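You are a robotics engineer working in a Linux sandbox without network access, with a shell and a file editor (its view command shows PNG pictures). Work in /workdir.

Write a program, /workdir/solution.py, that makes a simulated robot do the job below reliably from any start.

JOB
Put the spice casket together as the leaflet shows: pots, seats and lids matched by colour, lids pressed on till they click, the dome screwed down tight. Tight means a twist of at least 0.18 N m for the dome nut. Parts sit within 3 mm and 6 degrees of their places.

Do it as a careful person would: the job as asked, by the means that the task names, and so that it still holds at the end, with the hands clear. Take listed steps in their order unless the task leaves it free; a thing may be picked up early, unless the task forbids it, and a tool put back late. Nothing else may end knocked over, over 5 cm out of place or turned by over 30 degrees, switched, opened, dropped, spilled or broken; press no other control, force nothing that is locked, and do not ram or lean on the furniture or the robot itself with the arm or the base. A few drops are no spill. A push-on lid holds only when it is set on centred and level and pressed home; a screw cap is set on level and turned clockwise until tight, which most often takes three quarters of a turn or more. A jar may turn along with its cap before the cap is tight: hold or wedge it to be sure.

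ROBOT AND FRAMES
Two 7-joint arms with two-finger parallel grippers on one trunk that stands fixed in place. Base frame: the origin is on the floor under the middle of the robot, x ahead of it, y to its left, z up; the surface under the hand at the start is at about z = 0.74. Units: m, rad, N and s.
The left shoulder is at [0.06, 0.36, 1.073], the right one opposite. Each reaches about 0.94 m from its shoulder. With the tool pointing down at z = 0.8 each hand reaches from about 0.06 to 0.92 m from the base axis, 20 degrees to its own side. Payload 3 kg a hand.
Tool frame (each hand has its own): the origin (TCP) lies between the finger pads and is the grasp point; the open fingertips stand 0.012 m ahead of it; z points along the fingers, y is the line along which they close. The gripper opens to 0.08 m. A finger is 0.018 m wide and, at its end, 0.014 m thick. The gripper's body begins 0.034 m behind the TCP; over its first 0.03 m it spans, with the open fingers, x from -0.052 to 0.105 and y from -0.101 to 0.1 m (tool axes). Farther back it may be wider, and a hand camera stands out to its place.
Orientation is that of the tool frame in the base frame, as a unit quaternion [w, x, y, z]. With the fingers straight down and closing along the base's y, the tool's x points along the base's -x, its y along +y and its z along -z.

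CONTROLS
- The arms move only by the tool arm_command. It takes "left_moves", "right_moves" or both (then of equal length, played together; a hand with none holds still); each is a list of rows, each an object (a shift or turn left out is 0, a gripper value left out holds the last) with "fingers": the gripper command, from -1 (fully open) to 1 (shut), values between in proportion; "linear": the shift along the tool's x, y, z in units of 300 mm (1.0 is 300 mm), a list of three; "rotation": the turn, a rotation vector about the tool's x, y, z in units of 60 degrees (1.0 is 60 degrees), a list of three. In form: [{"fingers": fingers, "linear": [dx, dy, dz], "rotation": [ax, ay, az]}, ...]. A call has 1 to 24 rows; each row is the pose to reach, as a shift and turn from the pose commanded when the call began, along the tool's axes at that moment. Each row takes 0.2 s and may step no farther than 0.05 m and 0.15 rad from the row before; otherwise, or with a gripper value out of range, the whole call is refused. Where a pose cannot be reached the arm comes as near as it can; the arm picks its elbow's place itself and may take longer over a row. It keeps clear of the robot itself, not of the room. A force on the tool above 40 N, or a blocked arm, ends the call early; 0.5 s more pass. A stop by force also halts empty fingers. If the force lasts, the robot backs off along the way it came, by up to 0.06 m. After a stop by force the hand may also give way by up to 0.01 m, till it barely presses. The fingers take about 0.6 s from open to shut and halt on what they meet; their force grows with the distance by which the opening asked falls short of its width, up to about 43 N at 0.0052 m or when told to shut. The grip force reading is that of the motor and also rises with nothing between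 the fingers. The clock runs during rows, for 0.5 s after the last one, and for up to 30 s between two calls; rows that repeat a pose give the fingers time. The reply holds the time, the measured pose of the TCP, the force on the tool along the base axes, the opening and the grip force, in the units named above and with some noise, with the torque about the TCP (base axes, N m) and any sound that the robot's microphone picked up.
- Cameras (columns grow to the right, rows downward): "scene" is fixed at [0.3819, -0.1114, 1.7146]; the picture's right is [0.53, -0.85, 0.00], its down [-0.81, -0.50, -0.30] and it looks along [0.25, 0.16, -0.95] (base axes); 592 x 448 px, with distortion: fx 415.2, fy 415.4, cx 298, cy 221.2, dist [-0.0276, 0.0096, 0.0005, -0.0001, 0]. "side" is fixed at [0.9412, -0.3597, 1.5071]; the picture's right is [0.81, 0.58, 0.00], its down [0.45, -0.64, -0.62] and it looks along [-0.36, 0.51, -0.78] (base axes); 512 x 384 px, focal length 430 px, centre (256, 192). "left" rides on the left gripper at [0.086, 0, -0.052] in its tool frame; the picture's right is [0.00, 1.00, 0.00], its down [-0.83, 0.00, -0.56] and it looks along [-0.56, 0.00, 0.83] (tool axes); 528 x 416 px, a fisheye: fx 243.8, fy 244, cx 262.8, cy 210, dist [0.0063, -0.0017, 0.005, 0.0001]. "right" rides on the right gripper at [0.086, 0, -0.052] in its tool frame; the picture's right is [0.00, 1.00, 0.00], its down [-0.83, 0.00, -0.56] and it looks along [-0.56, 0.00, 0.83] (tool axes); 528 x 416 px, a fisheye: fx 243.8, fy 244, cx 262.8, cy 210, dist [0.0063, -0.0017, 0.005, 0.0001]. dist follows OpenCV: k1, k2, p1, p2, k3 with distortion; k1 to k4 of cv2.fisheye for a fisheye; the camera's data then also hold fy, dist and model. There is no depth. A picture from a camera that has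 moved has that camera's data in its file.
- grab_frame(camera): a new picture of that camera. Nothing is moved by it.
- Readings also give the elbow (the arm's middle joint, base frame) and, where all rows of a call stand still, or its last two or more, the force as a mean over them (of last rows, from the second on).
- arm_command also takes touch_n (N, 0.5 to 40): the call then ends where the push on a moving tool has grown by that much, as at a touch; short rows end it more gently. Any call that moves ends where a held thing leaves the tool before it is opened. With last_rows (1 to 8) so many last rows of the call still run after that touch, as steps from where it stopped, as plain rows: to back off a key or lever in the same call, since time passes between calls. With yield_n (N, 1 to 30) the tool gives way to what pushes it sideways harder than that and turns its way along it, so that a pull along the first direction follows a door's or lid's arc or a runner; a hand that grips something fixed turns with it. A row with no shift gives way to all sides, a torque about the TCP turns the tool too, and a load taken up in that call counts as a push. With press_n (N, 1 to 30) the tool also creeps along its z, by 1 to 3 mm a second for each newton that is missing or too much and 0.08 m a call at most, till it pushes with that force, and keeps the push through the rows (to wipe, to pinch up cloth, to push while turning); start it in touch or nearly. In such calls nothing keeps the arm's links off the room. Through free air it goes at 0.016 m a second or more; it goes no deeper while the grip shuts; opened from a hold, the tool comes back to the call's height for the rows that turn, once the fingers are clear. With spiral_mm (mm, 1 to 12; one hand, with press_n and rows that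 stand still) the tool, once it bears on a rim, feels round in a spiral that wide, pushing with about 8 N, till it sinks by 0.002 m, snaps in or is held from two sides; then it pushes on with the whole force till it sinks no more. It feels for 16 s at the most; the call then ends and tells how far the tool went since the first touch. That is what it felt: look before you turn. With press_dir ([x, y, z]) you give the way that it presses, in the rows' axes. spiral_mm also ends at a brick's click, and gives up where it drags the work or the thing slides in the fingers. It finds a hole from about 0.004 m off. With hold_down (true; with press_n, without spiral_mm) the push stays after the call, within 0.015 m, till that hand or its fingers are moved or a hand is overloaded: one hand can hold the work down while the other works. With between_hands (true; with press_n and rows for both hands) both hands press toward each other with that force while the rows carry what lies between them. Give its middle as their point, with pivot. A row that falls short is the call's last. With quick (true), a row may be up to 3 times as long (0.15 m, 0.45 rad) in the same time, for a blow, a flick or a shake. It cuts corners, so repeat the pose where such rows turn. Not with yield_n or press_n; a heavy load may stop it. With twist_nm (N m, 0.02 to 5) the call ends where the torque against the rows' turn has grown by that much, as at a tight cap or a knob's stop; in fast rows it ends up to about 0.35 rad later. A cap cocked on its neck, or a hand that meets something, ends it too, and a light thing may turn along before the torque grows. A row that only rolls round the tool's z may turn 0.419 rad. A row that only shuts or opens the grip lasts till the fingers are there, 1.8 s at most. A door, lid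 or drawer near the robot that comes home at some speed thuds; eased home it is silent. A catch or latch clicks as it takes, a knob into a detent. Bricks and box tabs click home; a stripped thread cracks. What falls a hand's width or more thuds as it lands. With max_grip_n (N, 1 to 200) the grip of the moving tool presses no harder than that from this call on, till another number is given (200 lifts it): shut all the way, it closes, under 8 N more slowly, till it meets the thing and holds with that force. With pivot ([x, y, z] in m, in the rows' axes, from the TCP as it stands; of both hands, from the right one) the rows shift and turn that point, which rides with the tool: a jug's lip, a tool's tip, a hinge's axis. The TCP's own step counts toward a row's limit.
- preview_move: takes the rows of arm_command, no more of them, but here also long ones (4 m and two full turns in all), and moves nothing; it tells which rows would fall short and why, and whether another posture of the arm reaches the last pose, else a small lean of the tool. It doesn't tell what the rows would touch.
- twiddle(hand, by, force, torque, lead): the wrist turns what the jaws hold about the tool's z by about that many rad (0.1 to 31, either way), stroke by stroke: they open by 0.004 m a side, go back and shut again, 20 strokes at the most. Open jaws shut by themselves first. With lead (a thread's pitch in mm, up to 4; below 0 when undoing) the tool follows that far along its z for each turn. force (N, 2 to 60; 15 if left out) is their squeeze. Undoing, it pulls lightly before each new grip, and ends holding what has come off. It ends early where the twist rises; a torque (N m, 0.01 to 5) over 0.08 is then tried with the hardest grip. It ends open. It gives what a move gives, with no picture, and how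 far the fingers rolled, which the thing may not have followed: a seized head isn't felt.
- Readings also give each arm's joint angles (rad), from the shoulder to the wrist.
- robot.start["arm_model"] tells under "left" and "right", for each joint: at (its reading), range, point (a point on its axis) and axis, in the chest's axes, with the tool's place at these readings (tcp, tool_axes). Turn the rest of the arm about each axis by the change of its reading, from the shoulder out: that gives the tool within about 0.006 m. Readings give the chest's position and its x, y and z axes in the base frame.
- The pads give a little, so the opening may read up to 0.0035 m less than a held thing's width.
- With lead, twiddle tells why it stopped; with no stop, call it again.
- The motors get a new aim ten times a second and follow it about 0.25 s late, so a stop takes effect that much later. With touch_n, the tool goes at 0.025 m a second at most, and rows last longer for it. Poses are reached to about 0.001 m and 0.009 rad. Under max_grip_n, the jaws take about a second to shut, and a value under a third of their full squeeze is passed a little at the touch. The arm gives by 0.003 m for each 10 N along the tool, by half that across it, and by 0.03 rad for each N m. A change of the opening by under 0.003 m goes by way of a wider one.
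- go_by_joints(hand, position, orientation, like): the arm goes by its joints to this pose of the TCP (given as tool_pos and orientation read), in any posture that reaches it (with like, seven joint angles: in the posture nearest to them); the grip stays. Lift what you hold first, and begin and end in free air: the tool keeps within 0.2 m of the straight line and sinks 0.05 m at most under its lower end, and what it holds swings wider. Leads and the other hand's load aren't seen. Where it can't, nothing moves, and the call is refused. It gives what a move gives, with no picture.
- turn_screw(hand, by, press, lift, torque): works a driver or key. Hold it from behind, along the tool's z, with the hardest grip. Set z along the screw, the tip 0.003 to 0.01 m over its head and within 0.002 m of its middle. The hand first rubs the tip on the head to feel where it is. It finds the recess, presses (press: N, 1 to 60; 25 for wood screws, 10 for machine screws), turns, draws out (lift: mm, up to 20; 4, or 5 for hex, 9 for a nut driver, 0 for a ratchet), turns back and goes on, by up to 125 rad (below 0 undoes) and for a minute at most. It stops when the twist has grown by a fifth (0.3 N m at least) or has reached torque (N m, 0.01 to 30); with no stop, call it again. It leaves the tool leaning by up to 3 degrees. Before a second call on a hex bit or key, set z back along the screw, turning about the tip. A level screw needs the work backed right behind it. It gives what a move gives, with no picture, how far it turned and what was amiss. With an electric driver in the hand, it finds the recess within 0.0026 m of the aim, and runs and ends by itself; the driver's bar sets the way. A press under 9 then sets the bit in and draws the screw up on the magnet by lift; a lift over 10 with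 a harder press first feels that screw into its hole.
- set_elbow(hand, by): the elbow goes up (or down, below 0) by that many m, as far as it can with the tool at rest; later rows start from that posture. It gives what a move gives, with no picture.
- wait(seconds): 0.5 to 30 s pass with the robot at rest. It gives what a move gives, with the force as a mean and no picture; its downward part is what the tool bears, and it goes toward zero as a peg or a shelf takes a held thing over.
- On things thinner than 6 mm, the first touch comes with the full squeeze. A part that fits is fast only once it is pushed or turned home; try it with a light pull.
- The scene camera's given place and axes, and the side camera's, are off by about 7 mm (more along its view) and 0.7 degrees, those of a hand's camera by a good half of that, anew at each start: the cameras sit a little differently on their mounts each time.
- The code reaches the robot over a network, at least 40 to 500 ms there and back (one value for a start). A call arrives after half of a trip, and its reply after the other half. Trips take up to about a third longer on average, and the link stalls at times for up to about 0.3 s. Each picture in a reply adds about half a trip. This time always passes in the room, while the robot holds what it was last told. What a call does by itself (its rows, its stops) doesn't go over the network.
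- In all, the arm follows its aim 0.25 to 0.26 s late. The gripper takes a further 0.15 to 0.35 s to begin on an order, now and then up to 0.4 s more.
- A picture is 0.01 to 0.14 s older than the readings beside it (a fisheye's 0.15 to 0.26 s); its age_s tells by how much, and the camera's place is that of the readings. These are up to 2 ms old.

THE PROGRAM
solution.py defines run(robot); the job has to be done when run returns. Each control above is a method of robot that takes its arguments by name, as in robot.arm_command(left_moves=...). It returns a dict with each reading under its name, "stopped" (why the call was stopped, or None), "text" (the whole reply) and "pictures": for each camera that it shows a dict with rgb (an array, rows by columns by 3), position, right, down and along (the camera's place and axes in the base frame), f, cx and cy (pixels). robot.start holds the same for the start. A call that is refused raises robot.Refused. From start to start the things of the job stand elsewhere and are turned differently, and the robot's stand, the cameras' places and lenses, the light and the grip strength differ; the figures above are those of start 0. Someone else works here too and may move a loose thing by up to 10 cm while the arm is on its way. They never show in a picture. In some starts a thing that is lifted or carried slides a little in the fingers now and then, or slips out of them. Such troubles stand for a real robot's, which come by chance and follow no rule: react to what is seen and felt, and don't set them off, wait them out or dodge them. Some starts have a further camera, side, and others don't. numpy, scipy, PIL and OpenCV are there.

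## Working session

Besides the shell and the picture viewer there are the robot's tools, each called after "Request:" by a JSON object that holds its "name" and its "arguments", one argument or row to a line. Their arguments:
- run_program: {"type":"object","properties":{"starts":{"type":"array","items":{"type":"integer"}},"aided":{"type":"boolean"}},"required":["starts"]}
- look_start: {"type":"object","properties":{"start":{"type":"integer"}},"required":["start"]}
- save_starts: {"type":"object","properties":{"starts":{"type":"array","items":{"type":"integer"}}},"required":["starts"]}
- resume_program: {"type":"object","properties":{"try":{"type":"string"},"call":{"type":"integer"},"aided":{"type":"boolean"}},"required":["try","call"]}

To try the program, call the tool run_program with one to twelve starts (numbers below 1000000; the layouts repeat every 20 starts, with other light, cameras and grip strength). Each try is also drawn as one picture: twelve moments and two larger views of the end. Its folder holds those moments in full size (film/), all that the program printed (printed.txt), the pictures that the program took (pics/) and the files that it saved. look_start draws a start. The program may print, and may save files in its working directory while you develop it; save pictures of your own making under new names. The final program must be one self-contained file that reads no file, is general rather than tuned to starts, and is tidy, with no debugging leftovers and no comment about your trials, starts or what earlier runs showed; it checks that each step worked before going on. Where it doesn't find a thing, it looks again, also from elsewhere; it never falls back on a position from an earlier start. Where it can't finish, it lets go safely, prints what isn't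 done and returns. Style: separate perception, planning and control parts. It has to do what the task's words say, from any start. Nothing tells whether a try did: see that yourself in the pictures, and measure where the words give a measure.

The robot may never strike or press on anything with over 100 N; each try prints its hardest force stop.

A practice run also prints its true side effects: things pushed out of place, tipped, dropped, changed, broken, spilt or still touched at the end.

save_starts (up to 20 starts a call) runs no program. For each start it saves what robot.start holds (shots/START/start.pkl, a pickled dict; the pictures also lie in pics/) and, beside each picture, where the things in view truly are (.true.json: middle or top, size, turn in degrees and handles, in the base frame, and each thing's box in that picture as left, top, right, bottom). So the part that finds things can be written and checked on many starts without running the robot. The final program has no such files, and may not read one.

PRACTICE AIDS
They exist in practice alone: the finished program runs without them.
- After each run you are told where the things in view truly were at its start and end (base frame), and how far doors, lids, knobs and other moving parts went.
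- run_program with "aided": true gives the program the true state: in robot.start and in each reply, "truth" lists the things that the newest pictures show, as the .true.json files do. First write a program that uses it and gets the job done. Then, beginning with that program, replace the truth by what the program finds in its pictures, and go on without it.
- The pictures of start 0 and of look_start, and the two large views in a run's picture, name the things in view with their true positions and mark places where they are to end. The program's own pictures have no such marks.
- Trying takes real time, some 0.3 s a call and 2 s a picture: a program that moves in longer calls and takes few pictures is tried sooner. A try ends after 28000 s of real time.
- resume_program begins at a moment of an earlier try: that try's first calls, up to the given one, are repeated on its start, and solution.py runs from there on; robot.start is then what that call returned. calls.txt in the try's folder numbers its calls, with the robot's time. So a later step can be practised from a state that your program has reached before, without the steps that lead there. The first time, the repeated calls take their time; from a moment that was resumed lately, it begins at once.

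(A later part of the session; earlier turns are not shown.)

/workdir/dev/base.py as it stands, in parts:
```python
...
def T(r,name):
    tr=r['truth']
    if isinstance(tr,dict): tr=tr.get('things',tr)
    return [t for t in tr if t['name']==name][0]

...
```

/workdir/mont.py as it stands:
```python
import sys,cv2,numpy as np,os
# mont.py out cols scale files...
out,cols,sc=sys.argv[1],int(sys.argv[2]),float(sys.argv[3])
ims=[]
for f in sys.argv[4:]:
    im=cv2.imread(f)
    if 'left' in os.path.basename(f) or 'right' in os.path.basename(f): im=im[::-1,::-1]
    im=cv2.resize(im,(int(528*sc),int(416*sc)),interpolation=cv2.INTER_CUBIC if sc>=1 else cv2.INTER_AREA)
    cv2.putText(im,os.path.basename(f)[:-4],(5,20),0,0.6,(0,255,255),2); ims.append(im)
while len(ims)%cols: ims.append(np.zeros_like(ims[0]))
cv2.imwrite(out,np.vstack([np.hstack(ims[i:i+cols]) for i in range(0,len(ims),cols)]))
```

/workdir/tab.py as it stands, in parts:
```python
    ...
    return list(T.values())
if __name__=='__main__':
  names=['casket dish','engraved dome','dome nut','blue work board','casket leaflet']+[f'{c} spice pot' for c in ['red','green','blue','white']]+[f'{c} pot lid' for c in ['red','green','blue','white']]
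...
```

Request:
{"name": "run_program", "arguments": {
  "starts": [8],
  "aided": true
}}

```text
start 8: the program ran to its end; ended at 157 s after 125 calls; force stops 0; side effects: none; picture: runs/004_start8/film.png
truly, at the start (base frame, m): casket dish middle [0.717, 0.15, 0.807], turned -91.0 degrees; red spice pot middle [0.795, 0.014, 0.771], turned -91.0 degrees; green spice pot middle [0.633, -0.136, 0.771], turned -91.0 degrees; blue spice pot middle [0.635, 0.016, 0.771], turned -91.0 degrees; white spice pot middle [0.794, -0.062, 0.771], turned -91.0 degrees; engraved dome middle [0.719, 0.337, 0.796], turned -91.0 degrees; red pot lid middle [0.634, -0.06, 0.763], turned -91.0 degrees; green pot lid middle [0.731, 0.009, 0.763], turned 100.0 degrees; blue pot lid middle [0.895, -0.151, 0.751], turned 31.0 degrees; white pot lid middle [0.699, -0.085, 0.763], turned -173.0 degrees; dome nut middle [0.551, 0.004, 0.755], turned -160.0 degrees; tumbler middle [0.625, -0.232, 0.769], turned -90.0 degrees; tumbler middle [0.625, -0.313, 0.769], turned -90.0 degrees; tumbler middle [0.706, -0.232, 0.769], turned -90.0 degrees; tumbler middle [0.706, -0.313, 0.769], turned -90.0 degrees; tumbler middle [0.625, -0.394, 0.769], turned -90.0 degrees
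truly, at the end (base frame, m): casket dish middle [0.717, 0.15, 0.807], turned -91.0 degrees; red spice pot middle [0.795, 0.014, 0.771], turned -91.0 degrees; green spice pot middle [0.633, -0.136, 0.771], turned -91.0 degrees; blue spice pot middle [0.635, 0.016, 0.771], turned -91.0 degrees; white spice pot middle [0.794, -0.062, 0.771], turned -91.0 degrees; engraved dome middle [0.719, 0.337, 0.796], turned -91.0 degrees; red pot lid middle [0.634, -0.06, 0.763], turned -91.0 degrees; green pot lid middle [0.731, 0.009, 0.763], turned 100.0 degrees; blue pot lid middle [0.895, -0.151, 0.751], turned 31.0 degrees; white pot lid middle [0.699, -0.085, 0.763], turned -173.0 degrees; dome nut middle [0.551, 0.004, 0.755], turned -160.0 degrees; tumbler middle [0.625, -0.232, 0.769], turned -90.0 degrees; tumbler middle [0.706, -0.232, 0.769], turned -90.0 degrees; tumbler middle [0.625, -0.313, 0.769], turned -90.0 degrees; tumbler middle [0.706, -0.313, 0.769], turned -90.0 degrees; tumbler middle [0.625, -0.394, 0.769], turned -90.0 degrees
truly, parts that move: brown carton left bottom flap turns from 90 (shut) to 0 (open) degrees: 0 at the start, 0 to 0 on the way, 0 at the end; brown carton front bottom flap turns from 90 (shut) to 0 (open) degrees: 0 at the start, 0 to 0 on the way, 0 at the end; brown carton left wall turns from 90 (shut) to 0 (open) degrees: 2 at the start, 2 to 2 on the way, 2 at the end
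right t 2.1 p [ 0.3994 -0.4507  1.0491] err [-0.6 -0.7 -0.9] rot [ 0.004 -0.004  0.002] F [1.2, -0.2, -0.6] T [-0.03, -0.02, 0.0] w 0.08 0.2 stop None [] | 
left t 47.5 p [ 0.598  -0.015   0.8671] err [ -2.  -15.  -12.9] rot [ 0.024 -0.092  0.066] F [0.0, -0.6, -0.3] T [0.0, 0.01, 0.01] w 0.0801 0.0 stop None [] | 
wait [ -2.1 -14.7 -12.8] [0.046, -0.033, 0.998, 0.011]
wait [ -2.1 -14.7 -12.8] [0.046, -0.033, 0.998, 0.011]
wait [ -2.1 -14.7 -12.8] [0.046, -0.033, 0.998, 0.011]
corr [-1.6  0.7 -1.4] [0.001, -0.001, 1.0, 0.001]
corr [-0.2 -0.8 -0.3] [0.001, -0.001, 1.0, 0.001]
corr [-0.2 -0.3  0.6] [-0.004, -0.001, 1.0, 0.0]
corr [0.5 0.7 0.8] [0.001, 0.003, 1.0, 0.001]
step [0.7 0.2 0.9] [0.001, 0.003, 1.0, 0.001]
step [0.7 0.2 1. ] [0.001, 0.003, 1.0, 0.001]
step [0.7 0.2 1. ] [0.001, 0.003, 1.0, 0.001]
step [1.7 0.5 0.7] [0.001, 0.003, 1.0, 0.001]
step [2.7 1.  0.8] [0.001, 0.003, 1.0, 0.001]
step [2.8 0.1 0.7] [0.001, 0.003, 1.0, 0.001]
down [ 2.5  0.4 -6.3] [0.001, 0.003, 1.0, 0.001]
down [  2.5   1.6 -10.4] [0.001, 0.003, 1.0, 0.001]
down [  2.8   0.9 -14.5] [0.001, 0.003, 1.0, 0.001]
down [  3.2   1.9 -20.5] [0.001, 0.003, 1.0, 0.001]
down [  3.5   0.9 -25.2] [0.001, 0.003, 1.0, 0.001]
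down [  4.4   1.2 -30.1] [0.001, 0.003, 1.0, 0.001]
left t 76.7 p [0.6088 0.1367 0.8302] err [ -8.2 -13.3  -9.8] rot [ 0.023 -0.089  0.069] F [-0.2, -0.2, 0.1] T [-0.03, -0.02, -0.02] w 0.0801 0.1 stop None [] | 
left t 79.3 p [0.6174 0.1399 0.7915] err [ -4.6 -10.1  -8.5] rot [ 0.023 -0.089  0.071] F [-0.1, -0.9, 0.9] T [-0.03, 0.02, 0.01] w 0.0801 0.1 stop None [] | 
left t 94.9 p [0.5964 0.3242 0.8338] err [-22.6 -12.8  -6.2] rot [ 0.027 -0.091  0.072] F [-0.2, -1.0, -1.0] T [0.04, -0.02, 0.01] w 0.0801 0.1 stop None [] | 
left t 98.2 p [0.6068 0.3271 0.7958] err [-17.2  -9.9  -4.2] rot [ 0.027 -0.091  0.072] F [-0.5, 0.8, -0.9] T [0.03, -0.02, -0.04] w 0.0801 0.0 stop None [] |
```

```bash
cd /workdir; D=$(ls -d runs/* | tail -1); ls $D; cut -c1-200 $D/printed.txt
```

```text
calls.txt
film
film.png
log.pkl
pics
printed.txt
solution.py
right t 2.1 p [ 0.3994 -0.4507  1.0491] err [-0.6 -0.7 -0.9] rot [ 0.004 -0.004  0.002] F [1.2, -0.2, -0.6] T [-0.03, -0.02, 0.0] w 0.08 0.2 stop None [] | 
left t 47.5 p [ 0.598  -0.015   0.8671] err [ -2.  -15.  -12.9] rot [ 0.024 -0.092  0.066] F [0.0, -0.6, -0.3] T [0.0, 0.01, 0.01] w 0.0801 0.0 stop None [] | 
wait [ -2.1 -14.7 -12.8] [0.046, -0.033, 0.998, 0.011]
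wait [ -2.1 -14.7 -12.8] [0.046, -0.033, 0.998, 0.011]
wait [ -2.1 -14.7 -12.8] [0.046, -0.033, 0.998, 0.011]
corr [-1.6  0.7 -1.4] [0.001, -0.001, 1.0, 0.001]
corr [-0.2 -0.8 -0.3] [0.001, -0.001, 1.0, 0.001]
corr [-0.2 -0.3  0.6] [-0.004, -0.001, 1.0, 0.0]
corr [0.5 0.7 0.8] [0.001, 0.003, 1.0, 0.001]
step [0.7 0.2 0.9] [0.001, 0.003, 1.0, 0.001]
step [0.7 0.2 1. ] [0.001, 0.003, 1.0, 0.001]
step [0.7 0.2 1. ] [0.001, 0.003, 1.0, 0.001]
step [1.7 0.5 0.7] [0.001, 0.003, 1.0, 0.001]
step [2.7 1.  0.8] [0.001, 0.003, 1.0, 0.001]
step [2.8 0.1 0.7] [0.001, 0.003, 1.0, 0.001]
down [ 2.5  0.4 -6.3] [0.001, 0.003, 1.0, 0.001]
down [  2.5   1.6 -10.4] [0.001, 0.003, 1.0, 0.001]
down [  2.8   0.9 -14.5] [0.001, 0.003, 1.0, 0.001]
down [  3.2   1.9 -20.5] [0.001, 0.003, 1.0, 0.001]
down [  3.5   0.9 -25.2] [0.001, 0.003, 1.0, 0.001]
down [  4.4   1.2 -30.1] [0.001, 0.003, 1.0, 0.001]
left t 76.7 p [0.6088 0.1367 0.8302] err [ -8.2 -13.3  -9.8] rot [ 0.023 -0.089  0.069] F [-0.2, -0.2, 0.1] T [-0.03, -0.02, -0.02] w 0.0801 0.1 stop None [] | 
left t 79.3 p [0.6174 0.1399 0.7915] err [ -4.6 -10.1  -8.5] rot [ 0.023 -0.089  0.071] F [-0.1, -0.9, 0.9] T [-0.03, 0.02, 0.01] w 0.0801 0.1 stop None [] | 
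left t 94.9 p [0.5964 0.3242 0.8338] err [-22.6 -12.8  -6.2] rot [ 0.027 -0.091  0.072] F [-0.2, -1.0, -1.0] T [0.04, -0.02, 0.01] w 0.0801 0.1 stop None [] | 
left t 98.2 p [0.6068 0.3271 0.7958] err [-17.2  -9.9  -4.2] rot [ 0.027 -0.091  0.072] F [-0.5, 0.8, -0.9] T [0.03, -0.02, -0.04] w 0.0801 0.0 stop None [] | 
```

```bash
cd /workdir; cat > dev/cam.py <<'E'
import numpy as np, cv2, pickle, time
from scipy.spatial.transform import Rotation as Rot
from scipy.optimize import least_squares
class View:
    def __init__(s,pic,mount=np.zeros(6)):
        s.rgb=np.asarray(pic['rgb']); 
        A=np.column_stack([pic['right'],pic['down'],pic['along']]); u,_,vt=np.linalg.svd(A); s.R0=u@vt; s.p0=np.array(pic['position'],float)
        s.f=np.array([pic['f'],pic.get('fy',pic['f'])]); s.c=np.array([pic['cx'],pic['cy']]); s.k=np.array(pic['dist'][:4]); s.set(mount)
    def set(s,m):
        s.p=s.p0+s.R0@m[:3]; s.R=s.R0@Rot.from_rotvec(m[3:]).as_matrix()
    def bend(s,th):
        t=th*th; k=s.k; return th*(1+t*(k[0]+t*(k[1]+t*(k[2]+t*k[3]))))
    def project(s,X):
        q=(X-s.p)@s.R; r=np.hypot(q[...,0],q[...,1])+1e-12
        return q[...,:2]*(s.bend(np.arctan2(r,q[...,2]))/r)[...,None]*s.f+s.c
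    def local_rays(s,uv):
        m=(uv-s.c)/s.f; d=np.hypot(m[...,0],m[...,1])+1e-12; th=d.copy()
        for _ in range(6): th=th*d/s.bend(th)
        return np.concatenate([m*(np.sin(th)/d)[...,None],np.cos(th)[...,None]],-1)
    def rays(s,uv): return s.local_rays(uv)@s.R.T
def features(v):
    g=cv2.cvtColor(v.rgb,cv2.COLOR_RGB2GRAY)
    g=cv2.createCLAHE(2.0,(4,4)).apply(g)
    h,w=g.shape; yy,xx=np.mgrid[:h,:w]
    mask=((np.hypot(xx-v.c[0],yy-v.c[1])<250)&(yy<370)).astype(np.uint8)
    kp,d=cv2.SIFT_create(1500,contrastThreshold=0.015,enable_precise_upscale=True).detectAndCompute(g,mask)
    d=np.sqrt(d/(d.sum(1,keepdims=True)+1e-6))
    return np.array([k.pt for k in kp]),d
def calibrate(views,verbose=False):
    F=[features(v) for v in views]; A=[];B=[];ia=[];ib=[]
    for i in range(len(views)):
        for j in range(i):
            S=F[i][1]@F[j][1].T; b=S.argmax(1); a=np.arange(len(b)); two=np.partition(S,-2,axis=1)[:,-2:]
            dist=np.sqrt(np.maximum(2-2*two,0)); ok=(dist[:,1]<0.82*dist[:,0])&(S.argmax(0)[b]==a)
            A.append(views[i].local_rays(F[i][0][a[ok]])); B.append(views[j].local_rays(F[j][0][b[ok]])); ia+=[i]*ok.sum(); ib+=[j]*ok.sum()
    A=np.vstack(A);B=np.vstack(B);ia=np.array(ia);ib=np.array(ib)
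    R0=np.array([v.R0 for v in views]); p0=np.array([v.p0 for v in views])
    def geo(m):
        R=R0@Rot.from_rotvec(m[3:]).as_matrix(); p=p0+R0@m[:3]
        a=np.einsum('nij,nj->ni',R[ia],A); b=np.einsum('nij,nj->ni',R[ib],B); t=p[ib]-p[ia]
        e=np.sum(np.cross(a,b)*t,1)/np.sqrt(np.sum(np.cross(a,t)**2,1)+np.sum(np.cross(b,t)**2,1))*244
        c=np.sum(a*b,1); da=(np.sum(t*a,1)-c*np.sum(t*b,1))/(1-c*c+1e-9)
        return e,p[ia]+a*da[:,None],da
    m=np.zeros(6)
    for gate,sc in [(15,3),(4,1),(1.5,0.4),(1.0,0.3)]:
        e,X,da=geo(m); ok=(abs(e)<gate)&(X[:,2]>0.6)&(da>0.13)&(da<1)
        r=least_squares(lambda m:geo(m)[0][ok],m,loss='cauchy',f_scale=sc,x_scale=0.003); m=r.x
    e,X,da=geo(m); cov=np.linalg.inv(r.jac.T@r.jac)*np.mean(e[ok]**2)
    if verbose: print(len(e),ok.sum(),'rms %.2f'%np.sqrt(np.mean(e[ok]**2)),np.round(m*1000,2),'sd',np.round(np.sqrt(np.diag(cov))*1000,2))
    for v in views: v.set(m)
    return m,X[ok]
E
cat > dev/t1.py <<'E'
import sys; sys.path.insert(0,'dev')
from cam import *
L=pickle.load(open('runs/004_start8/log.pkl','rb'))
for side in ('left','right'):
    V=[View(e['pic']) for e in L if e['cam']==side and e['tag']=='cal']
    t=time.time(); m,X=calibrate(V,True); print(time.time()-t)
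    h,b=np.histogram(X[:,2],np.arange(0.73,0.76,0.001)); print(h)
    for sub in ([0,1,2,3,4,5],[5,6,7,8,9,10],[0,2,4,6,8,10],[1,3,5,7,9],[1,3,5,7]):
        calibrate([V[i] for i in sub],True)
E
python3 dev/t1.py; P=runs/004_start8/pics; python3 mont.py v/a.png 4 0.95 $(ls $P/*_left.png | tail -10) $(ls $P/*_right.png | tail -11 | head -2)
```

```text
7179 4539 rms 0.30 [ 1.33  3.5  -2.5   3.74 -1.54 -3.24] sd [0.06 0.08 0.13 0.19 0.19 0.34]
3.9589874744415283
[   3    1   11    9   23   33   71  182  475 1199  652  229  100   64
   34   17   26   19   20   19   15   13    7   13   17   23   17   22
   26   27]
2083 1400 rms 0.29 [ 1.78  3.57 -2.54  2.9  -2.77 -1.25] sd [0.14 0.15 0.63 0.36 0.4  0.92]
1782 973 rms 0.30 [ 0.87  3.33 -2.    3.62 -0.11 -3.86] sd [0.18 0.14 0.25 0.38 0.64 0.7 ]
1807 1146 rms 0.31 [ 1.21  3.69 -2.12  4.01 -1.18 -2.51] sd [0.18 0.18 0.29 0.39 0.58 0.89]
1331 788 rms 0.30 [ 1.55  3.4  -3.2   3.62 -2.14 -3.02] sd [0.15 0.16 0.41 0.4  0.42 1.26]
823 543 rms 0.30 [ 1.58  3.41 -4.86  3.22 -2.01 -3.95] sd [0.23 0.2  1.29 0.58 0.65 1.96]
11729 9204 rms 0.28 [ 2.17 -2.91  2.29  1.56 -0.32  2.19] sd [0.04 0.06 0.09 0.16 0.13 0.26]
4.103951454162598
[   5   11   18   27   41   71  153  282  701 1949 3076 1422  474  196
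   69   64   43   39   24   22   25   24   14    8   10   22   20   15
   19   12]
4401 3662 rms 0.27 [ 2.72 -2.91  7.72  2.41 -1.77  5.61] sd [0.09 0.09 0.43 0.22 0.27 0.59]
2388 1685 rms 0.30 [ 2.26 -2.9   1.39  0.29 -0.47  0.57] sd [0.14 0.21 0.48 0.43 0.5  0.75]
3116 2461 rms 0.29 [ 1.82 -2.38  2.41  1.85  0.79 -0.26] sd [0.08 0.12 0.16 0.28 0.24 0.63]
1940 1474 rms 0.27 [ 2.38 -2.83  1.87  1.79 -0.82  2.89] sd [0.16 0.15 0.31 0.4  0.51 0.8 ]
1239 957 rms 0.25 [ 2.81 -3.04  9.67  1.79 -2.52  5.97] sd [0.19 0.17 1.46 0.51 0.62 0.99]
```

View /workdir/v/a.png

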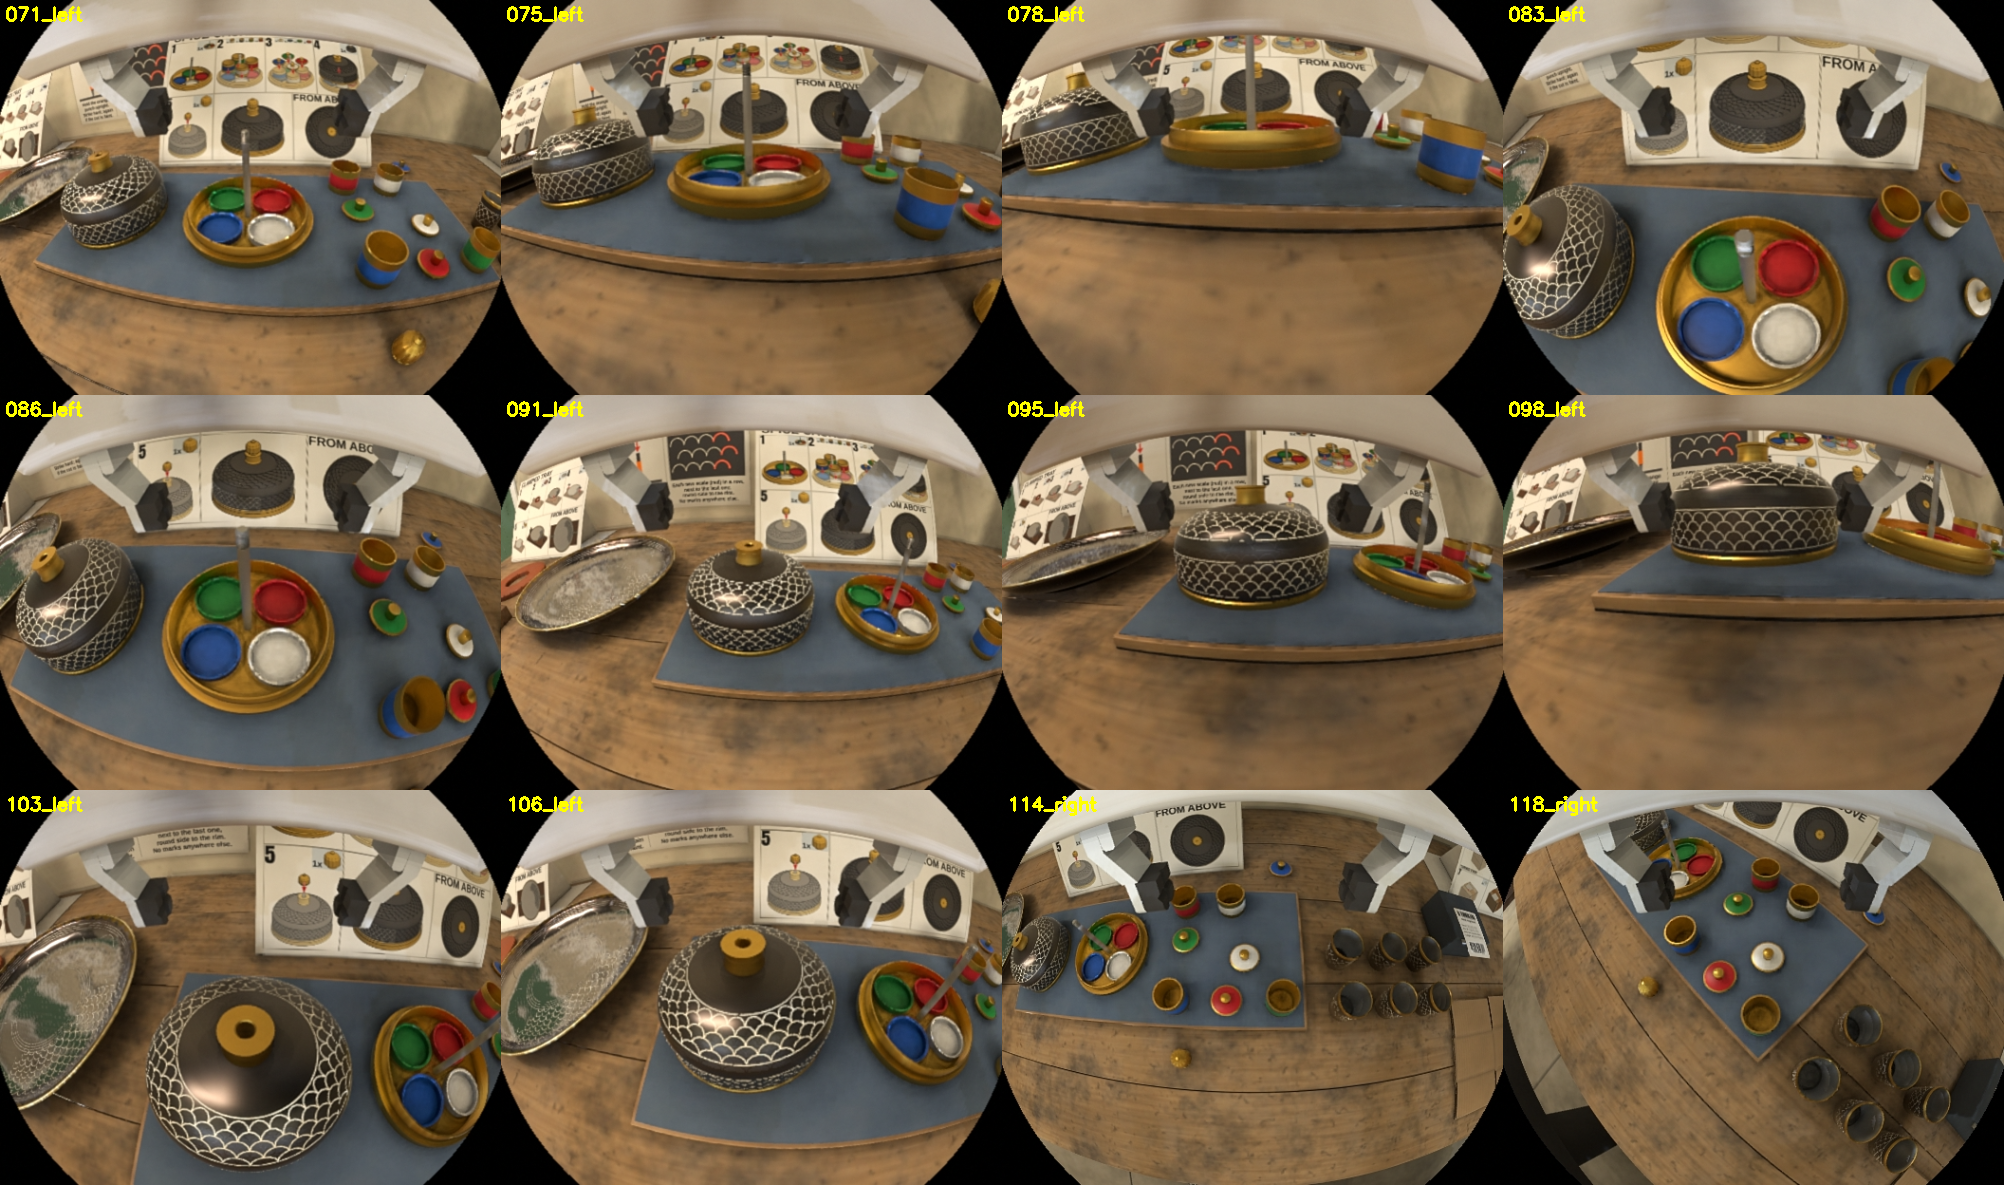

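```bash
cd /workdir; cat > dev/t2.py <<'E'
import sys; sys.path.insert(0,'dev')
from cam import *
import scipy.sparse as sp
from scipy.sparse.csgraph import connected_components
def tracks(views,F):
    off=np.cumsum([0]+[len(f[0]) for f in F]); E=[]
    rays=[v.rays(f[0]) for v,f in zip(views,F)]
    for i in range(len(views)):
        for j in range(i):
            S=F[i][1]@F[j][1].T; b=S.argmax(1); a=np.arange(len(b)); two=np.partition(S,-2,axis=1)[:,-2:]
            dist=np.sqrt(np.maximum(2-2*two,0)); ok=(dist[:,1]<0.85*dist[:,0])&(S.argmax(0)[b]==a)
            ra=rays[i]; rb=rays[j][b]; t=views[j].p-views[i].p
            e=np.sum(np.cross(ra,rb)*t,1)/np.sqrt(np.sum(np.cross(ra,t)**2,1)+np.sum(np.cross(rb,t)**2,1))*244
            c=np.sum(ra*rb,1); da=(ra@t-c*(rb@t))/(1-c*c+1e-9)
            ok&=(abs(e)<1.5)&(da>0.13)&(da<0.8)
            E.append(np.c_[off[i]+a[ok],off[j]+b[ok]])
    E=np.vstack(E); n=off[-1]
    _,lab=connected_components(sp.coo_matrix((np.ones(len(E)),E.T),(n,n)),directed=False)
    vi=np.repeat(np.arange(len(views)),np.diff(off)); uv=np.vstack([f[0] for f in F]); R=np.vstack(rays)
    cnt=np.bincount(lab); keep=cnt[lab]>=2
    _,ti=np.unique(lab[keep],return_inverse=True)
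    return ti,vi[keep],uv[keep],R[keep]
def ba(views,F,intr=False,sp_=0.00015,sr=0.0003):
    ti,vi,uv,R=tracks(views,F); nt=ti.max()+1; nv=len(views)
    P=np.array([v.p for v in views]); M=np.eye(3)-R[:,:,None]*R[:,None,:]
    A=np.zeros((nt,3,3)); b=np.zeros((nt,3)); np.add.at(A,ti,M); np.add.at(b,ti,np.einsum('nij,nj->ni',M,P[vi]))
    X=np.linalg.solve(A+1e-9*np.eye(3),b[...,None])[...,0]
    R0=np.array([v.R0 for v in views]); p0=np.array([v.p0 for v in views]); v0=views[0]
    m=np.r_[v0.R0.T@(v0.p-v0.p0),Rot.from_matrix(v0.R0.T@v0.R).as_rotvec()]
    def res(m,d,k,X):
        mm=m+d; Rm=R0@Rot.from_rotvec(mm[:,3:]).as_matrix(); p=p0+np.einsum('nij,nj->ni',R0,mm[:,:3])
        q=np.einsum('ni,nij->nj',X[ti]-p[vi],Rm[vi]); r=np.hypot(q[:,0],q[:,1]); th=np.arctan2(r,q[:,2])
        return q[:,:2]*((v0.bend(th)+k[3]*th**3)/r)[:,None]*v0.f*(1+k[0])+v0.c+k[1:3]*244-uv
    d=np.zeros((nv,6)); k=np.zeros(4); n=len(ti)
    for it in range(8):
        r=res(m,d,k,X); w=1/(1+np.sum(r*r,1)/(0.5 if it>2 else 1.5)**2)/0.3**2
        e=1e-6; Jc=np.zeros((n,2,10+6*nv))
        for a in range(6):
            dm=np.eye(6)[a]*e; J=(res(m+dm,d,k,X)-r)/e; Jc[:,:,a]=J; Jc[np.arange(n),:,10+6*vi+a]=J
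        for a in range(4): Jc[:,:,6+a]=(res(m,d,k+np.eye(4)[a]*e,X)-r)/e
        Jx=np.stack([(res(m,d,k,X+np.eye(3)[a]*e)-r)/e for a in range(3)],-1)
        pri=1/np.r_[[0.003]*3,[0.005]*3,[0.02 if intr else 1e-7]*4,np.tile([sp_]*3+[sr]*3,nv)]**2
        Jf=Jc.reshape(2*n,-1); wf=np.repeat(w,2)
        H=Jf.T@(Jf*wf[:,None])+np.diag(pri); g=Jf.T@(r.ravel()*wf)+pri*np.r_[m,k,d.ravel()]
        V=np.zeros((nt,3,3)); np.add.at(V,ti,np.einsum('nka,nkb,n->nab',Jx,Jx,w)); V+=np.eye(3)*100
        W=np.zeros((nt,3,Jc.shape[2])); np.add.at(W,ti,np.einsum('nka,nkb,n->nab',Jx,Jc,w)); gx=np.zeros((nt,3)); np.add.at(gx,ti,np.einsum('nka,nk,n->na',Jx,r,w))
        Vi=np.linalg.inv(V); VW=Vi@W; S=H-W.reshape(3*nt,-1).T@VW.reshape(3*nt,-1)
        s=-np.linalg.solve(S,g-np.einsum('nac,na->c',VW,gx))
        X=X-np.einsum('nab,nb->na',Vi,gx)-VW@s; m=m+s[:6]; k=k+s[6:10]; d=d+s[10:].reshape(nv,6)
    ok=np.sum(r*r,1)<1
    print(nt,ok.sum(),'rms %.2f'%np.sqrt(np.mean(r[ok]**2)),np.round(m*1000,2),'sd',np.round(np.sqrt(np.diag(np.linalg.inv(S)))[:6]*1000,2),'k',np.round(k*1000,1),'d',np.round(d.std(0)*1000,2), 'z %.4f'%np.median(X[abs(X[:,2]-0.74)<0.004,2]))
    return m
if __name__=='__main__':
  L=pickle.load(open('runs/004_start8/log.pkl','rb'))
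  for side in ('left','right'):
    V=[View(e['pic']) for e in L if e['cam']==side ]
    F=[features(v) for v in V]
    m,X=calibrate(V[:11],True)
    for v in V: v.set(m)
    ba(V,F); ba(V,F,True); ba(V,F,True,0.001,0.003);ba(V,F,False,0.001,0.003)
    for sub in (range(11),[0,1,2,3,4,5],[5,6,7,8,9,10],[0,2,4,6,8,10],[1,3,5,7,9],[1,3,5,7]):
        ba([V[i] for i in sub],[F[i] for i in sub])
E
python3 dev/t2.py
```

```text
7179 4539 rms 0.30 [ 1.33  3.5  -2.5   3.74 -1.54 -3.24] sd [0.06 0.08 0.13 0.19 0.19 0.34]
2327 6469 rms 0.23 [ 1.28  3.47 -2.21  3.11 -0.98 -4.05] sd [0.08 0.11 0.16 0.19 0.21 0.29] k [ 0. -0. -0.  0.] d [0.09 0.1  0.12 0.2  0.26 0.25] z 0.7399
2327 6483 rms 0.23 [ 1.15  3.12 -2.47  3.48 -2.52 -4.29] sd [0.09 0.13 0.17 0.52 0.57 0.29] k [ 1.8 -1.8 -1.1 -0.5] d [0.08 0.1  0.12 0.2  0.24 0.21] z 0.7397
2327 6486 rms 0.23 [ 1.3   3.21 -2.59  1.33 -2.01 -3.83] sd [0.43 0.53 0.84 1.22 1.34 1.38] k [ 2.8 -1.   1.4 -1.2] d [0.22 0.23 0.24 0.92 0.58 0.56] z 0.7397
2327 6476 rms 0.23 [ 1.4   3.3  -2.12  3.08 -1.12 -3.67] sd [0.43 0.52 0.83 1.07 1.22 1.38] k [ 0. -0.  0. -0.] d [0.2  0.23 0.21 0.66 0.72 0.62] z 0.7398
1248 3610 rms 0.22 [ 1.47  3.42 -2.25  3.17 -1.77 -3.17] sd [0.11 0.14 0.4  0.22 0.33 0.54] k [ 0. -0. -0. -0.] d [0.05 0.08 0.12 0.14 0.2  0.27] z 0.7399
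680 1683 rms 0.19 [ 1.58  3.43 -2.1   2.88 -2.12 -2.2 ] sd [0.17 0.19 1.24 0.34 0.47 1.01] k [ 0. -0. -0. -0.] d [0.07 0.04 0.09 0.15 0.16 0.3 ] z 0.7400
537 1254 rms 0.19 [ 1.49  3.11 -1.99  2.69 -2.09 -2.54] sd [0.22 0.24 0.58 0.43 0.73 0.87] k [ 0.  0.  0. -0.] d [0.06 0.1  0.12 0.07 0.14 0.18] z 0.7396
586 1435 rms 0.21 [ 0.98  3.45 -1.95  3.13 -0.17 -4.79] sd [0.23 0.28 0.54 0.39 0.74 1.09] k [ 0.  0. -0.  0.] d [0.06 0.06 0.07 0.12 0.12 0.16] z 0.7399
466 1094 rms 0.19 [ 1.81  3.35 -2.92  2.98 -2.77 -1.15] sd [0.19 0.19 0.73 0.39 0.52 1.24] k [ 0. -0.  0. -0.] d [0.06 0.03 0.08 0.05 0.25 0.31] z 0.7396
354 808 rms 0.18 [ 1.85  3.33 -1.88  2.94 -2.76 -1.47] sd [0.2  0.21 1.47 0.44 0.57 1.49] k [ 0. -0. -0. -0.] d [0.06 0.04 0.12 0.1  0.21 0.3 ] z 0.7397
11729 9204 rms 0.28 [ 2.17 -2.91  2.29  1.56 -0.32  2.19] sd [0.04 0.06 0.09 0.16 0.13 0.26]
1783 6029 rms 0.20 [ 2.35 -2.68  2.44  1.54 -1.03  2.81] sd [0.1  0.13 0.39 0.2  0.3  0.49] k [ 0. -0. -0.  0.] d [0.16 0.15 0.11 0.22 0.24 0.34] z 0.7406
1783 6032 rms 0.20 [ 2.32 -2.81  2.08  1.68 -1.61  2.75] sd [0.11 0.15 0.43 0.65 0.57 0.5 ] k [ 1.4 -0.7 -0.4  0.4] d [0.16 0.15 0.11 0.22 0.22 0.32] z 0.7405
1783 6032 rms 0.20 [ 2.15 -2.42  1.02  1.28 -1.09  1.34] sd [0.53 0.65 1.64 1.35 1.68 2.4 ] k [ 1.9 -0.8 -0.1  0. ] d [0.23 0.2  0.18 0.53 0.53 0.46] z 0.7411
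1783 6031 rms 0.20 [ 2.2  -2.35  1.29  1.6  -0.47  1.44] sd [0.53 0.64 1.63 1.2  1.62 2.4 ] k [ 0. -0. -0.  0.] d [0.22 0.2  0.18 0.44 0.55 0.51] z 0.7411
1783 6029 rms 0.20 [ 2.35 -2.68  2.44  1.54 -1.03  2.81] sd [0.1  0.13 0.39 0.2  0.3  0.49] k [ 0. -0. -0.  0.] d [0.16 0.15 0.11 0.22 0.24 0.34] z 0.7406
1213 3471 rms 0.18 [ 2.5  -2.88  5.    1.62 -1.4   3.03] sd [0.15 0.18 1.16 0.28 0.39 0.96] k [-0. -0. -0.  0.] d [0.13 0.11 0.07 0.12 0.21 0.26] z 0.7398
779 1991 rms 0.18 [ 2.   -2.36  1.36  1.03  0.07  1.28] sd [0.28 0.62 1.13 0.34 1.01 1.32] k [ 0. -0. -0.  0.] d [0.12 0.17 0.09 0.23 0.25 0.22] z 0.7413
945 2551 rms 0.18 [ 2.36 -2.57  2.25  1.42 -0.83  2.07] sd [0.16 0.2  0.52 0.31 0.46 0.94] k [ 0. -0. -0.  0.] d [0.12 0.09 0.1  0.21 0.16 0.38] z 0.7411
720 1827 rms 0.17 [ 2.27 -2.85  2.71  1.56 -1.01  3.02] sd [0.2  0.21 0.74 0.38 0.6  0.88] k [ 0. -0. -0. -0.] d [0.15 0.12 0.09 0.15 0.26 0.21] z 0.7401
592 1389 rms 0.16 [ 2.19 -3.02  2.91  1.06 -0.88  2.84] sd [0.23 0.23 2.03 0.47 0.66 0.98] k [ 0.  0. -0.  0.] d [0.15 0.1  0.09 0.16 0.26 0.15] z 0.7402
```

```bash
cd /workdir; cat > dev/base.py <<'E'
import numpy as np, time, pickle, json
from scipy.spatial.transform import Rotation as Rot
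def qmat(q): return Rot.from_quat([q[1],q[2],q[3],q[0]]).as_matrix()
def unit(v): v=np.asarray(v,float); return v/np.linalg.norm(v)
CAM=np.array([0.086,0,-0.052]); ALONG=unit([-0.5627,0,0.8266]); Z=np.array([0,0,1.])
def Ry(a): return Rot.from_euler('y',a).as_matrix()
def Rz(a): return Rot.from_euler('z',a).as_matrix()
def ori(yaw=0.,pitch=0.,roll=0.):
    "pitch>0: fingers point forward (away from the camera side)"
    return Rz(yaw)@Ry(-pitch)@Rot.from_euler('x',roll).as_matrix()@np.diag([-1.,1,-1])
def viewpose(target,dist,yaw,pitch=0.,roll=0.):
    R=ori(yaw,pitch,roll); c=np.array(target)-R@ALONG*dist
    return c-R@CAM,R
def extra(r):
    return ' / '.join(l for l in r['text'].split('\n') if not l.startswith(('clock','left_','right_','chest','left joints','right joints')))
LAST={}
class Arm:
    def __init__(s,robot,side,f=-1.):
        s.r=robot; s.side=side; LAST.setdefault('r',robot.start); s.f=f; s.p,s.R=s.meas()
    def meas(s): return np.array(LAST['r'][s.side+'_tool_pos']),qmat(LAST['r'][s.side+'_orientation'])
    def rows(s,poses,f=None):
        return [{'fingers':float(s.f if f is None else f),'linear':(s.R.T@(p-s.p)/0.3).tolist(),'rotation':(Rot.from_matrix(s.R.T@R).as_rotvec()/(np.pi/3)).tolist()} for p,R in poses]
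    def report(s,r,tag=''):
        LAST['r']=r; p,R=s.meas()
        print(tag,s.side[0],'t',r['clock'],'p',p,'err',np.round((p-s.p)*1000,1),'rot',np.round(Rot.from_matrix(R@s.R.T).as_rotvec(),3),'F',r[s.side+'_force'],'T',r[s.side+'_ft_torque'],'w',r[s.side+'_width'],r[s.side+'_grasp_force'],'|',r['stopped'],'|',extra(r))
    def send(s,poses,f=None,show=None,**kw):
        if f is not None: s.f=f
        r=s.r.arm_command(**{s.side+'_moves':s.rows(poses)},**kw); LAST['r']=r
        s.p,s.R=poses[-1]
        if show or r['stopped'] or extra(r): s.report(r,show or '!')
        p,R=s.meas()
        if r['stopped'] or 'press_n' in kw or 'yield_n' in kw or 'reach' in r['text'] or np.linalg.norm(p-s.p)>0.006: s.p,s.R=p,R
        return r
    def move(s,p=None,R=None,f=None,step=0.04,rstep=0.13,hold=0,**kw):
        p=np.array(s.p if p is None else p,float); R=s.R if R is None else R
        rv=Rot.from_matrix(s.R.T@R).as_rotvec(); n=int(max(1,np.ceil(np.linalg.norm(p-s.p)/step),np.ceil(np.linalg.norm(rv)/rstep)))
        poses=[(s.p+(p-s.p)*k/n,s.R@Rot.from_rotvec(rv*k/n).as_matrix()) for k in range(1,n+1)]+[(p,R)]*hold
        for i in range(0,len(poses),24):
            r=s.send(poses[i:i+24],f,**kw)
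            if r['stopped']: break
        return r
    def fine(s,p,R=None,n=3,**kw):
        R=s.R if R is None else R; p=np.array(p,float)
        s.move(p,R,hold=1,**kw)
        for k in range(n):
            q,Q=s.meas()
            if np.linalg.norm(q-p)<0.0007: break
            s.p,s.R=q,Q; s.move(p,R,hold=1)
    def grip(s,width,**kw):
        return s.move(f=1-2*width/0.08,**kw)
TRUTH={}
def note(r):
    for t in r.get('truth') or []: TRUTH[t['name']]=t
def T(name): return np.array(TRUTH[name]['centre'])
LOG=[]
def shot(A,cam=None,tag=''):
    w=A.r.wait(seconds=0.5); LAST['r']=w
    r=A.r.grab_frame(camera=cam or A.side); note(r)
    pic=r['pictures'][cam or A.side]
    LOG.append(dict(cam=cam or A.side,tag=tag,pic=pic,truth=r.get('truth'),read={k:v for k,v in w.items() if k not in('truth','pictures','text')}))
    return r
def dump(name='log.pkl'): pickle.dump(LOG,open(name,'wb'))
def calviews(A,c):
    sg=1 if A.side=='left' else -1
    for d,yaw,pitch in [(0.3,0,-0.55),(0.3,0.9,-0.3),(0.3,0.6,0.25),(0.3,-0.3,0.3),(0.3,-1.2,0.3),(0.28,-1.9,0.),(0.28,-1.6,-0.5),(0.22,-0.6,0)]:
        p,Rm=viewpose(c,d,sg*yaw,pitch); p[2]=max(p[2],0.90)
        A.move(p,Rm); shot(A,tag='cal')
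E
cat > dev/e4.py <<'E'
def run(robot):
    note(robot.start)
    L=Arm(robot,'left'); R=Arm(robot,'right')
    R.move([0.4,-0.45,1.05],ori())
    calviews(L,[0.58,0.05,0.75])
    L.move([0.45,0.45,1.05],ori())
    R.move([0.55,-0.1,1.0],ori())
    calviews(R,[0.58,-0.08,0.75])
    def show(name,dz,yaw=0.):
        c=T(name); R.move([c[0],c[1],0.92],ori(yaw)); shot(R); c=T(name)
        R.move([c[0],c[1],c[2]+0.07],ori(yaw)); shot(R,tag='near '+name)
        R.move([c[0],c[1],c[2]+0.04],ori(yaw)); shot(R,tag='near '+name)
        R.fine(c+Z*dz,step=0.015); shot(R,tag='at '+name)
        R.move(f=1,hold=4,max_grip_n=20,show='grip'); shot(R,tag='held '+name)
        R.move([c[0],c[1],0.95],step=0.02); shot(R,tag='held '+name); R.report(LAST['r'],'weight')
        R.move([0.5,-0.03,1.05],ori())
        for pitch,d,yw in ((0.6,0.14,-np.pi/2),(0.97,0.14,-np.pi/2),(1.3,0.14,-np.pi/2)):
            p,Rm=viewpose([0.5,-0.03,1.04],d+0.06,yw,pitch)
            L.move([0.5,0.25,1.0],Rm); L.move(p,Rm); shot(L,tag='other '+name)
        L.move([0.5,0.25,1.0],Rm)
        L.move([0.45,0.45,1.05],ori())
        R.move([c[0],c[1],0.92],ori(yaw)); R.move(c+Z*(dz+0.01)); R.move(c+Z*(dz-0.003),touch_n=3,step=0.003,show='put'); R.move(f=-1,hold=1); R.move([c[0],c[1],0.92])
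    def shown(name,dz,yaw=0.):
        c=T(name); R.move([c[0],c[1],0.92],ori(yaw)); shot(R); c=T(name)
        R.move([c[0],c[1],c[2]+0.07],ori(yaw)); shot(R,tag='near '+name)
        R.move([c[0],c[1],c[2]+0.04],ori(yaw)); shot(R,tag='near '+name)
        R.fine(c+Z*dz,step=0.015); shot(R,tag='at '+name)
        R.move(f=1,hold=4,max_grip_n=20,show='grip'); shot(R,tag='held '+name)
        R.move([c[0],c[1],0.95],step=0.02); shot(R,tag='held '+name); R.report(LAST['r'],'weight')
        tg=np.array([0.55,-0.03,1.0])
        R.move(tg,ori(np.pi/2)); 
        for pitch,rp in ((0.6,0),(0.95,0),(0.95,0.6)):
            R.move(tg,ori(np.pi/2,rp))
            p,Rm=viewpose(tg-Z*0.01,0.19,-np.pi/2,pitch)
            L.move(p+[0,0.08,0],Rm); L.move(p,Rm); shot(L,tag='other '+name)
        L.move(p+[0,0.1,0],Rm)
        L.move([0.45,0.45,1.05],ori())
        R.move([c[0],c[1],0.92],ori(yaw)); R.move(c+Z*(dz+0.01)); R.move(c+Z*(dz-0.003),touch_n=3,step=0.003,show='put'); R.move(f=-1,hold=1); R.move([c[0],c[1],0.92])
    shown('blue spice pot',0.014)
    shown('red pot lid',0.013)
    shown('dome nut',0.005,0.6)
    dump()
E
cat dev/base.py dev/e4.py > solution.py
```

```text
(no output)
```

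Request:
{"name": "run_program", "arguments": {
  "starts": [13],
  "aided": true
}}

```text
start 13: the program ran to its end; ended at 215 s after 178 calls; force stops 2, the hardest at 40 N; side effects: none; picture: runs/005_start13/film.png
truly, at the start (base frame, m): casket dish middle [0.62, 0.155, 0.807], turned -90.0 degrees; red spice pot middle [0.7, 0.02, 0.771], turned -90.0 degrees; green spice pot middle [0.507, -0.16, 0.771], turned 19.0 degrees; blue spice pot middle [0.474, -0.04, 0.759], turned -58.0 degrees; white spice pot middle [0.7, -0.056, 0.771], turned -90.0 degrees; engraved dome middle [0.62, 0.342, 0.796], turned -90.0 degrees; red pot lid middle [0.54, -0.056, 0.763], turned -90.0 degrees; green pot lid middle [0.62, 0.02, 0.763], turned -90.0 degrees; blue pot lid middle [0.654, -0.155, 0.763], turned -40.0 degrees; white pot lid middle [0.62, -0.056, 0.763], turned -90.0 degrees; dome nut middle [0.754, -0.133, 0.755], turned -95.0 degrees; tumbler middle [0.606, -0.313, 0.769], turned -90.0 degrees; tumbler middle [0.606, -0.394, 0.769], turned -90.0 degrees; shipping label middle [0.643, -0.52, 0.815], turned -90.0 degrees; tumbler middle [0.525, -0.313, 0.769], turned -90.0 degrees; tumbler middle [0.525, -0.394, 0.769], turned -90.0 degrees
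truly, at the end (base frame, m): casket dish middle [0.62, 0.155, 0.807], turned -90.0 degrees; red spice pot middle [0.7, 0.02, 0.771], turned -90.0 degrees; green spice pot middle [0.507, -0.16, 0.771], turned 19.0 degrees; blue spice pot middle [0.474, -0.039, 0.759], turned -58.0 degrees; white spice pot middle [0.7, -0.056, 0.771], turned -90.0 degrees; engraved dome middle [0.62, 0.342, 0.796], turned -90.0 degrees; red pot lid middle [0.54, -0.055, 0.763], turned -90.0 degrees; green pot lid middle [0.62, 0.02, 0.763], turned -90.0 degrees; blue pot lid middle [0.654, -0.155, 0.763], turned -40.0 degrees; white pot lid middle [0.62, -0.056, 0.763], turned -90.0 degrees; dome nut middle [0.754, -0.133, 0.755], turned -95.0 degrees; tumbler middle [0.606, -0.232, 0.769], turned -90.0 degrees; tumbler middle [0.606, -0.313, 0.769], turned -90.0 degrees; tumbler middle [0.525, -0.232, 0.769], turned -90.0 degrees; casket leaflet middle [0.881, 0.139, 0.873], turned -98.0 degrees; tumbler middle [0.525, -0.313, 0.769], turned -90.0 degrees
truly, parts that move: brown carton left wall turns from 90 (shut) to 0 (open) degrees: 2 at the start, 2 to 2 on the way, 2 at the end; brown carton left bottom flap turns from 90 (shut) to 0 (open) degrees: 0 at the start, 0 to 0 on the way, 0 at the end; brown carton left top flap turns from 90 (shut) to 0 (open) degrees: 0 at the start, 0 to 0 on the way, 0 at the end
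tops so far: 1, the hardest at 40 N
! r t 198.1 p [ 0.5504 -0.0288  0.9986] err [ 0.4  1.2 -1.4] rot [-0.003 -0.005 -0.002] F [0.0, -0.9, -0.3] T [0.0, 0.0, 0.0] w 0.0001 1.0 | None | stops so far: 1, the hardest at 40 N
! l t 199.8 p [0.5513 0.1469 1.0327] err [ 1.3 -0.7 -1.4] rot [0.004 0.001 0.001] F [0.2, -0.4, 0.3] T [-0.01, 0.03, 0.0] w 0.08 0.1 | None | stops so far: 1, the hardest at 40 N
! l t 200.8 p [0.5511 0.0673 1.0329] err [ 1.1 -0.3 -1.2] rot [ 0.006 -0.001  0.002] F [0.1, 0.7, -0.4] T [-0.03, 0.0, 0.02] w 0.08 0.1 | None | stops so far: 1, the hardest at 40 N
! l t 203.1 p [0.5503 0.167  1.0319] err [ 0.3 -0.6 -2.2] rot [ 0.003 -0.001  0.002] F [0.5, -0.3, -0.7] T [-0.01, 0.01, -0.02] w 0.08 0.0 | None | stops so far: 1, the hardest at 40 N
! l t 206.5 p [0.4497 0.4485 1.0508] err [-0.3 -1.5  0.8] rot [0.004 0.    0.002] F [-0.6, -0.5, 0.4] T [-0.02, 0.02, 0.03] w 0.08 0.1 | None | stops so far: 1, the hardest at 40 N
! r t 208.8 p [ 0.7534 -0.1321  0.92  ] err [-0.6  0.9  0. ] rot [-0.003 -0.003 -0.001] F [0.2, 0.2, 0.9] T [-0.01, 0.0, 0.0] w 0.0001 0.4 | None | stops so far: 1, the hardest at 40 N
! r t 210.4 p [ 0.7549 -0.1335  0.7822] err [ 0.9 -0.5 12.2] rot [-0.004  0.001  0.003] F [-0.6, 0.2, 3.2] T [-0.01, 0.03, -0.03] w 0.0001 0.0 | stopped in row 4 (right hand): the force on the tool passed its limit at 40 N (the readings are from after the stop); the commanded pose is now the measured one | stops so far: 2, the hardest at 40 N / stopped in row 4 (right hand): the force on the tool passed its limit at 40 N (the readings are from after the stop); the commanded pose is now the measured one
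put r t 211.4 p [ 0.7548 -0.1336  0.7822] err [ 0.8 -0.6 25.2] rot [0. 0. 0.] F [0.7, 0.5, 0.3] T [0.02, 0.03, -0.01] w 0.0001 0.0 | stopped in row 2 (right hand): the force on the tool changed by as much as was asked; the commanded pose now lies on the row's line, as far along as the tool got | stops so far: 2, the hardest at 40 N / stopped in row 2 (right hand): the force on the tool changed by as much as was asked; the commanded pose now lies on the row's line, as far along as the tool got
! r t 213.4 p [ 0.7547 -0.1336  0.7821] err [-0.1  0.  -0.1] rot [0. 0. 0.] F [0.4, 0.0, 0.6] T [0.01, 0.02, -0.01] w 0.0798 0.0 | None | stops so far: 2, the hardest at 40 N
! r t 214.8 p [ 0.7531 -0.1323  0.9204] err [-0.9  0.7  0.4] rot [-0.002 -0.001  0.   ] F [0.3, 0.0, -1.2] T [0.0, 0.01, 0.01] w 0.0798 0.0 | None | stops so far: 2, the hardest at 40 N
```

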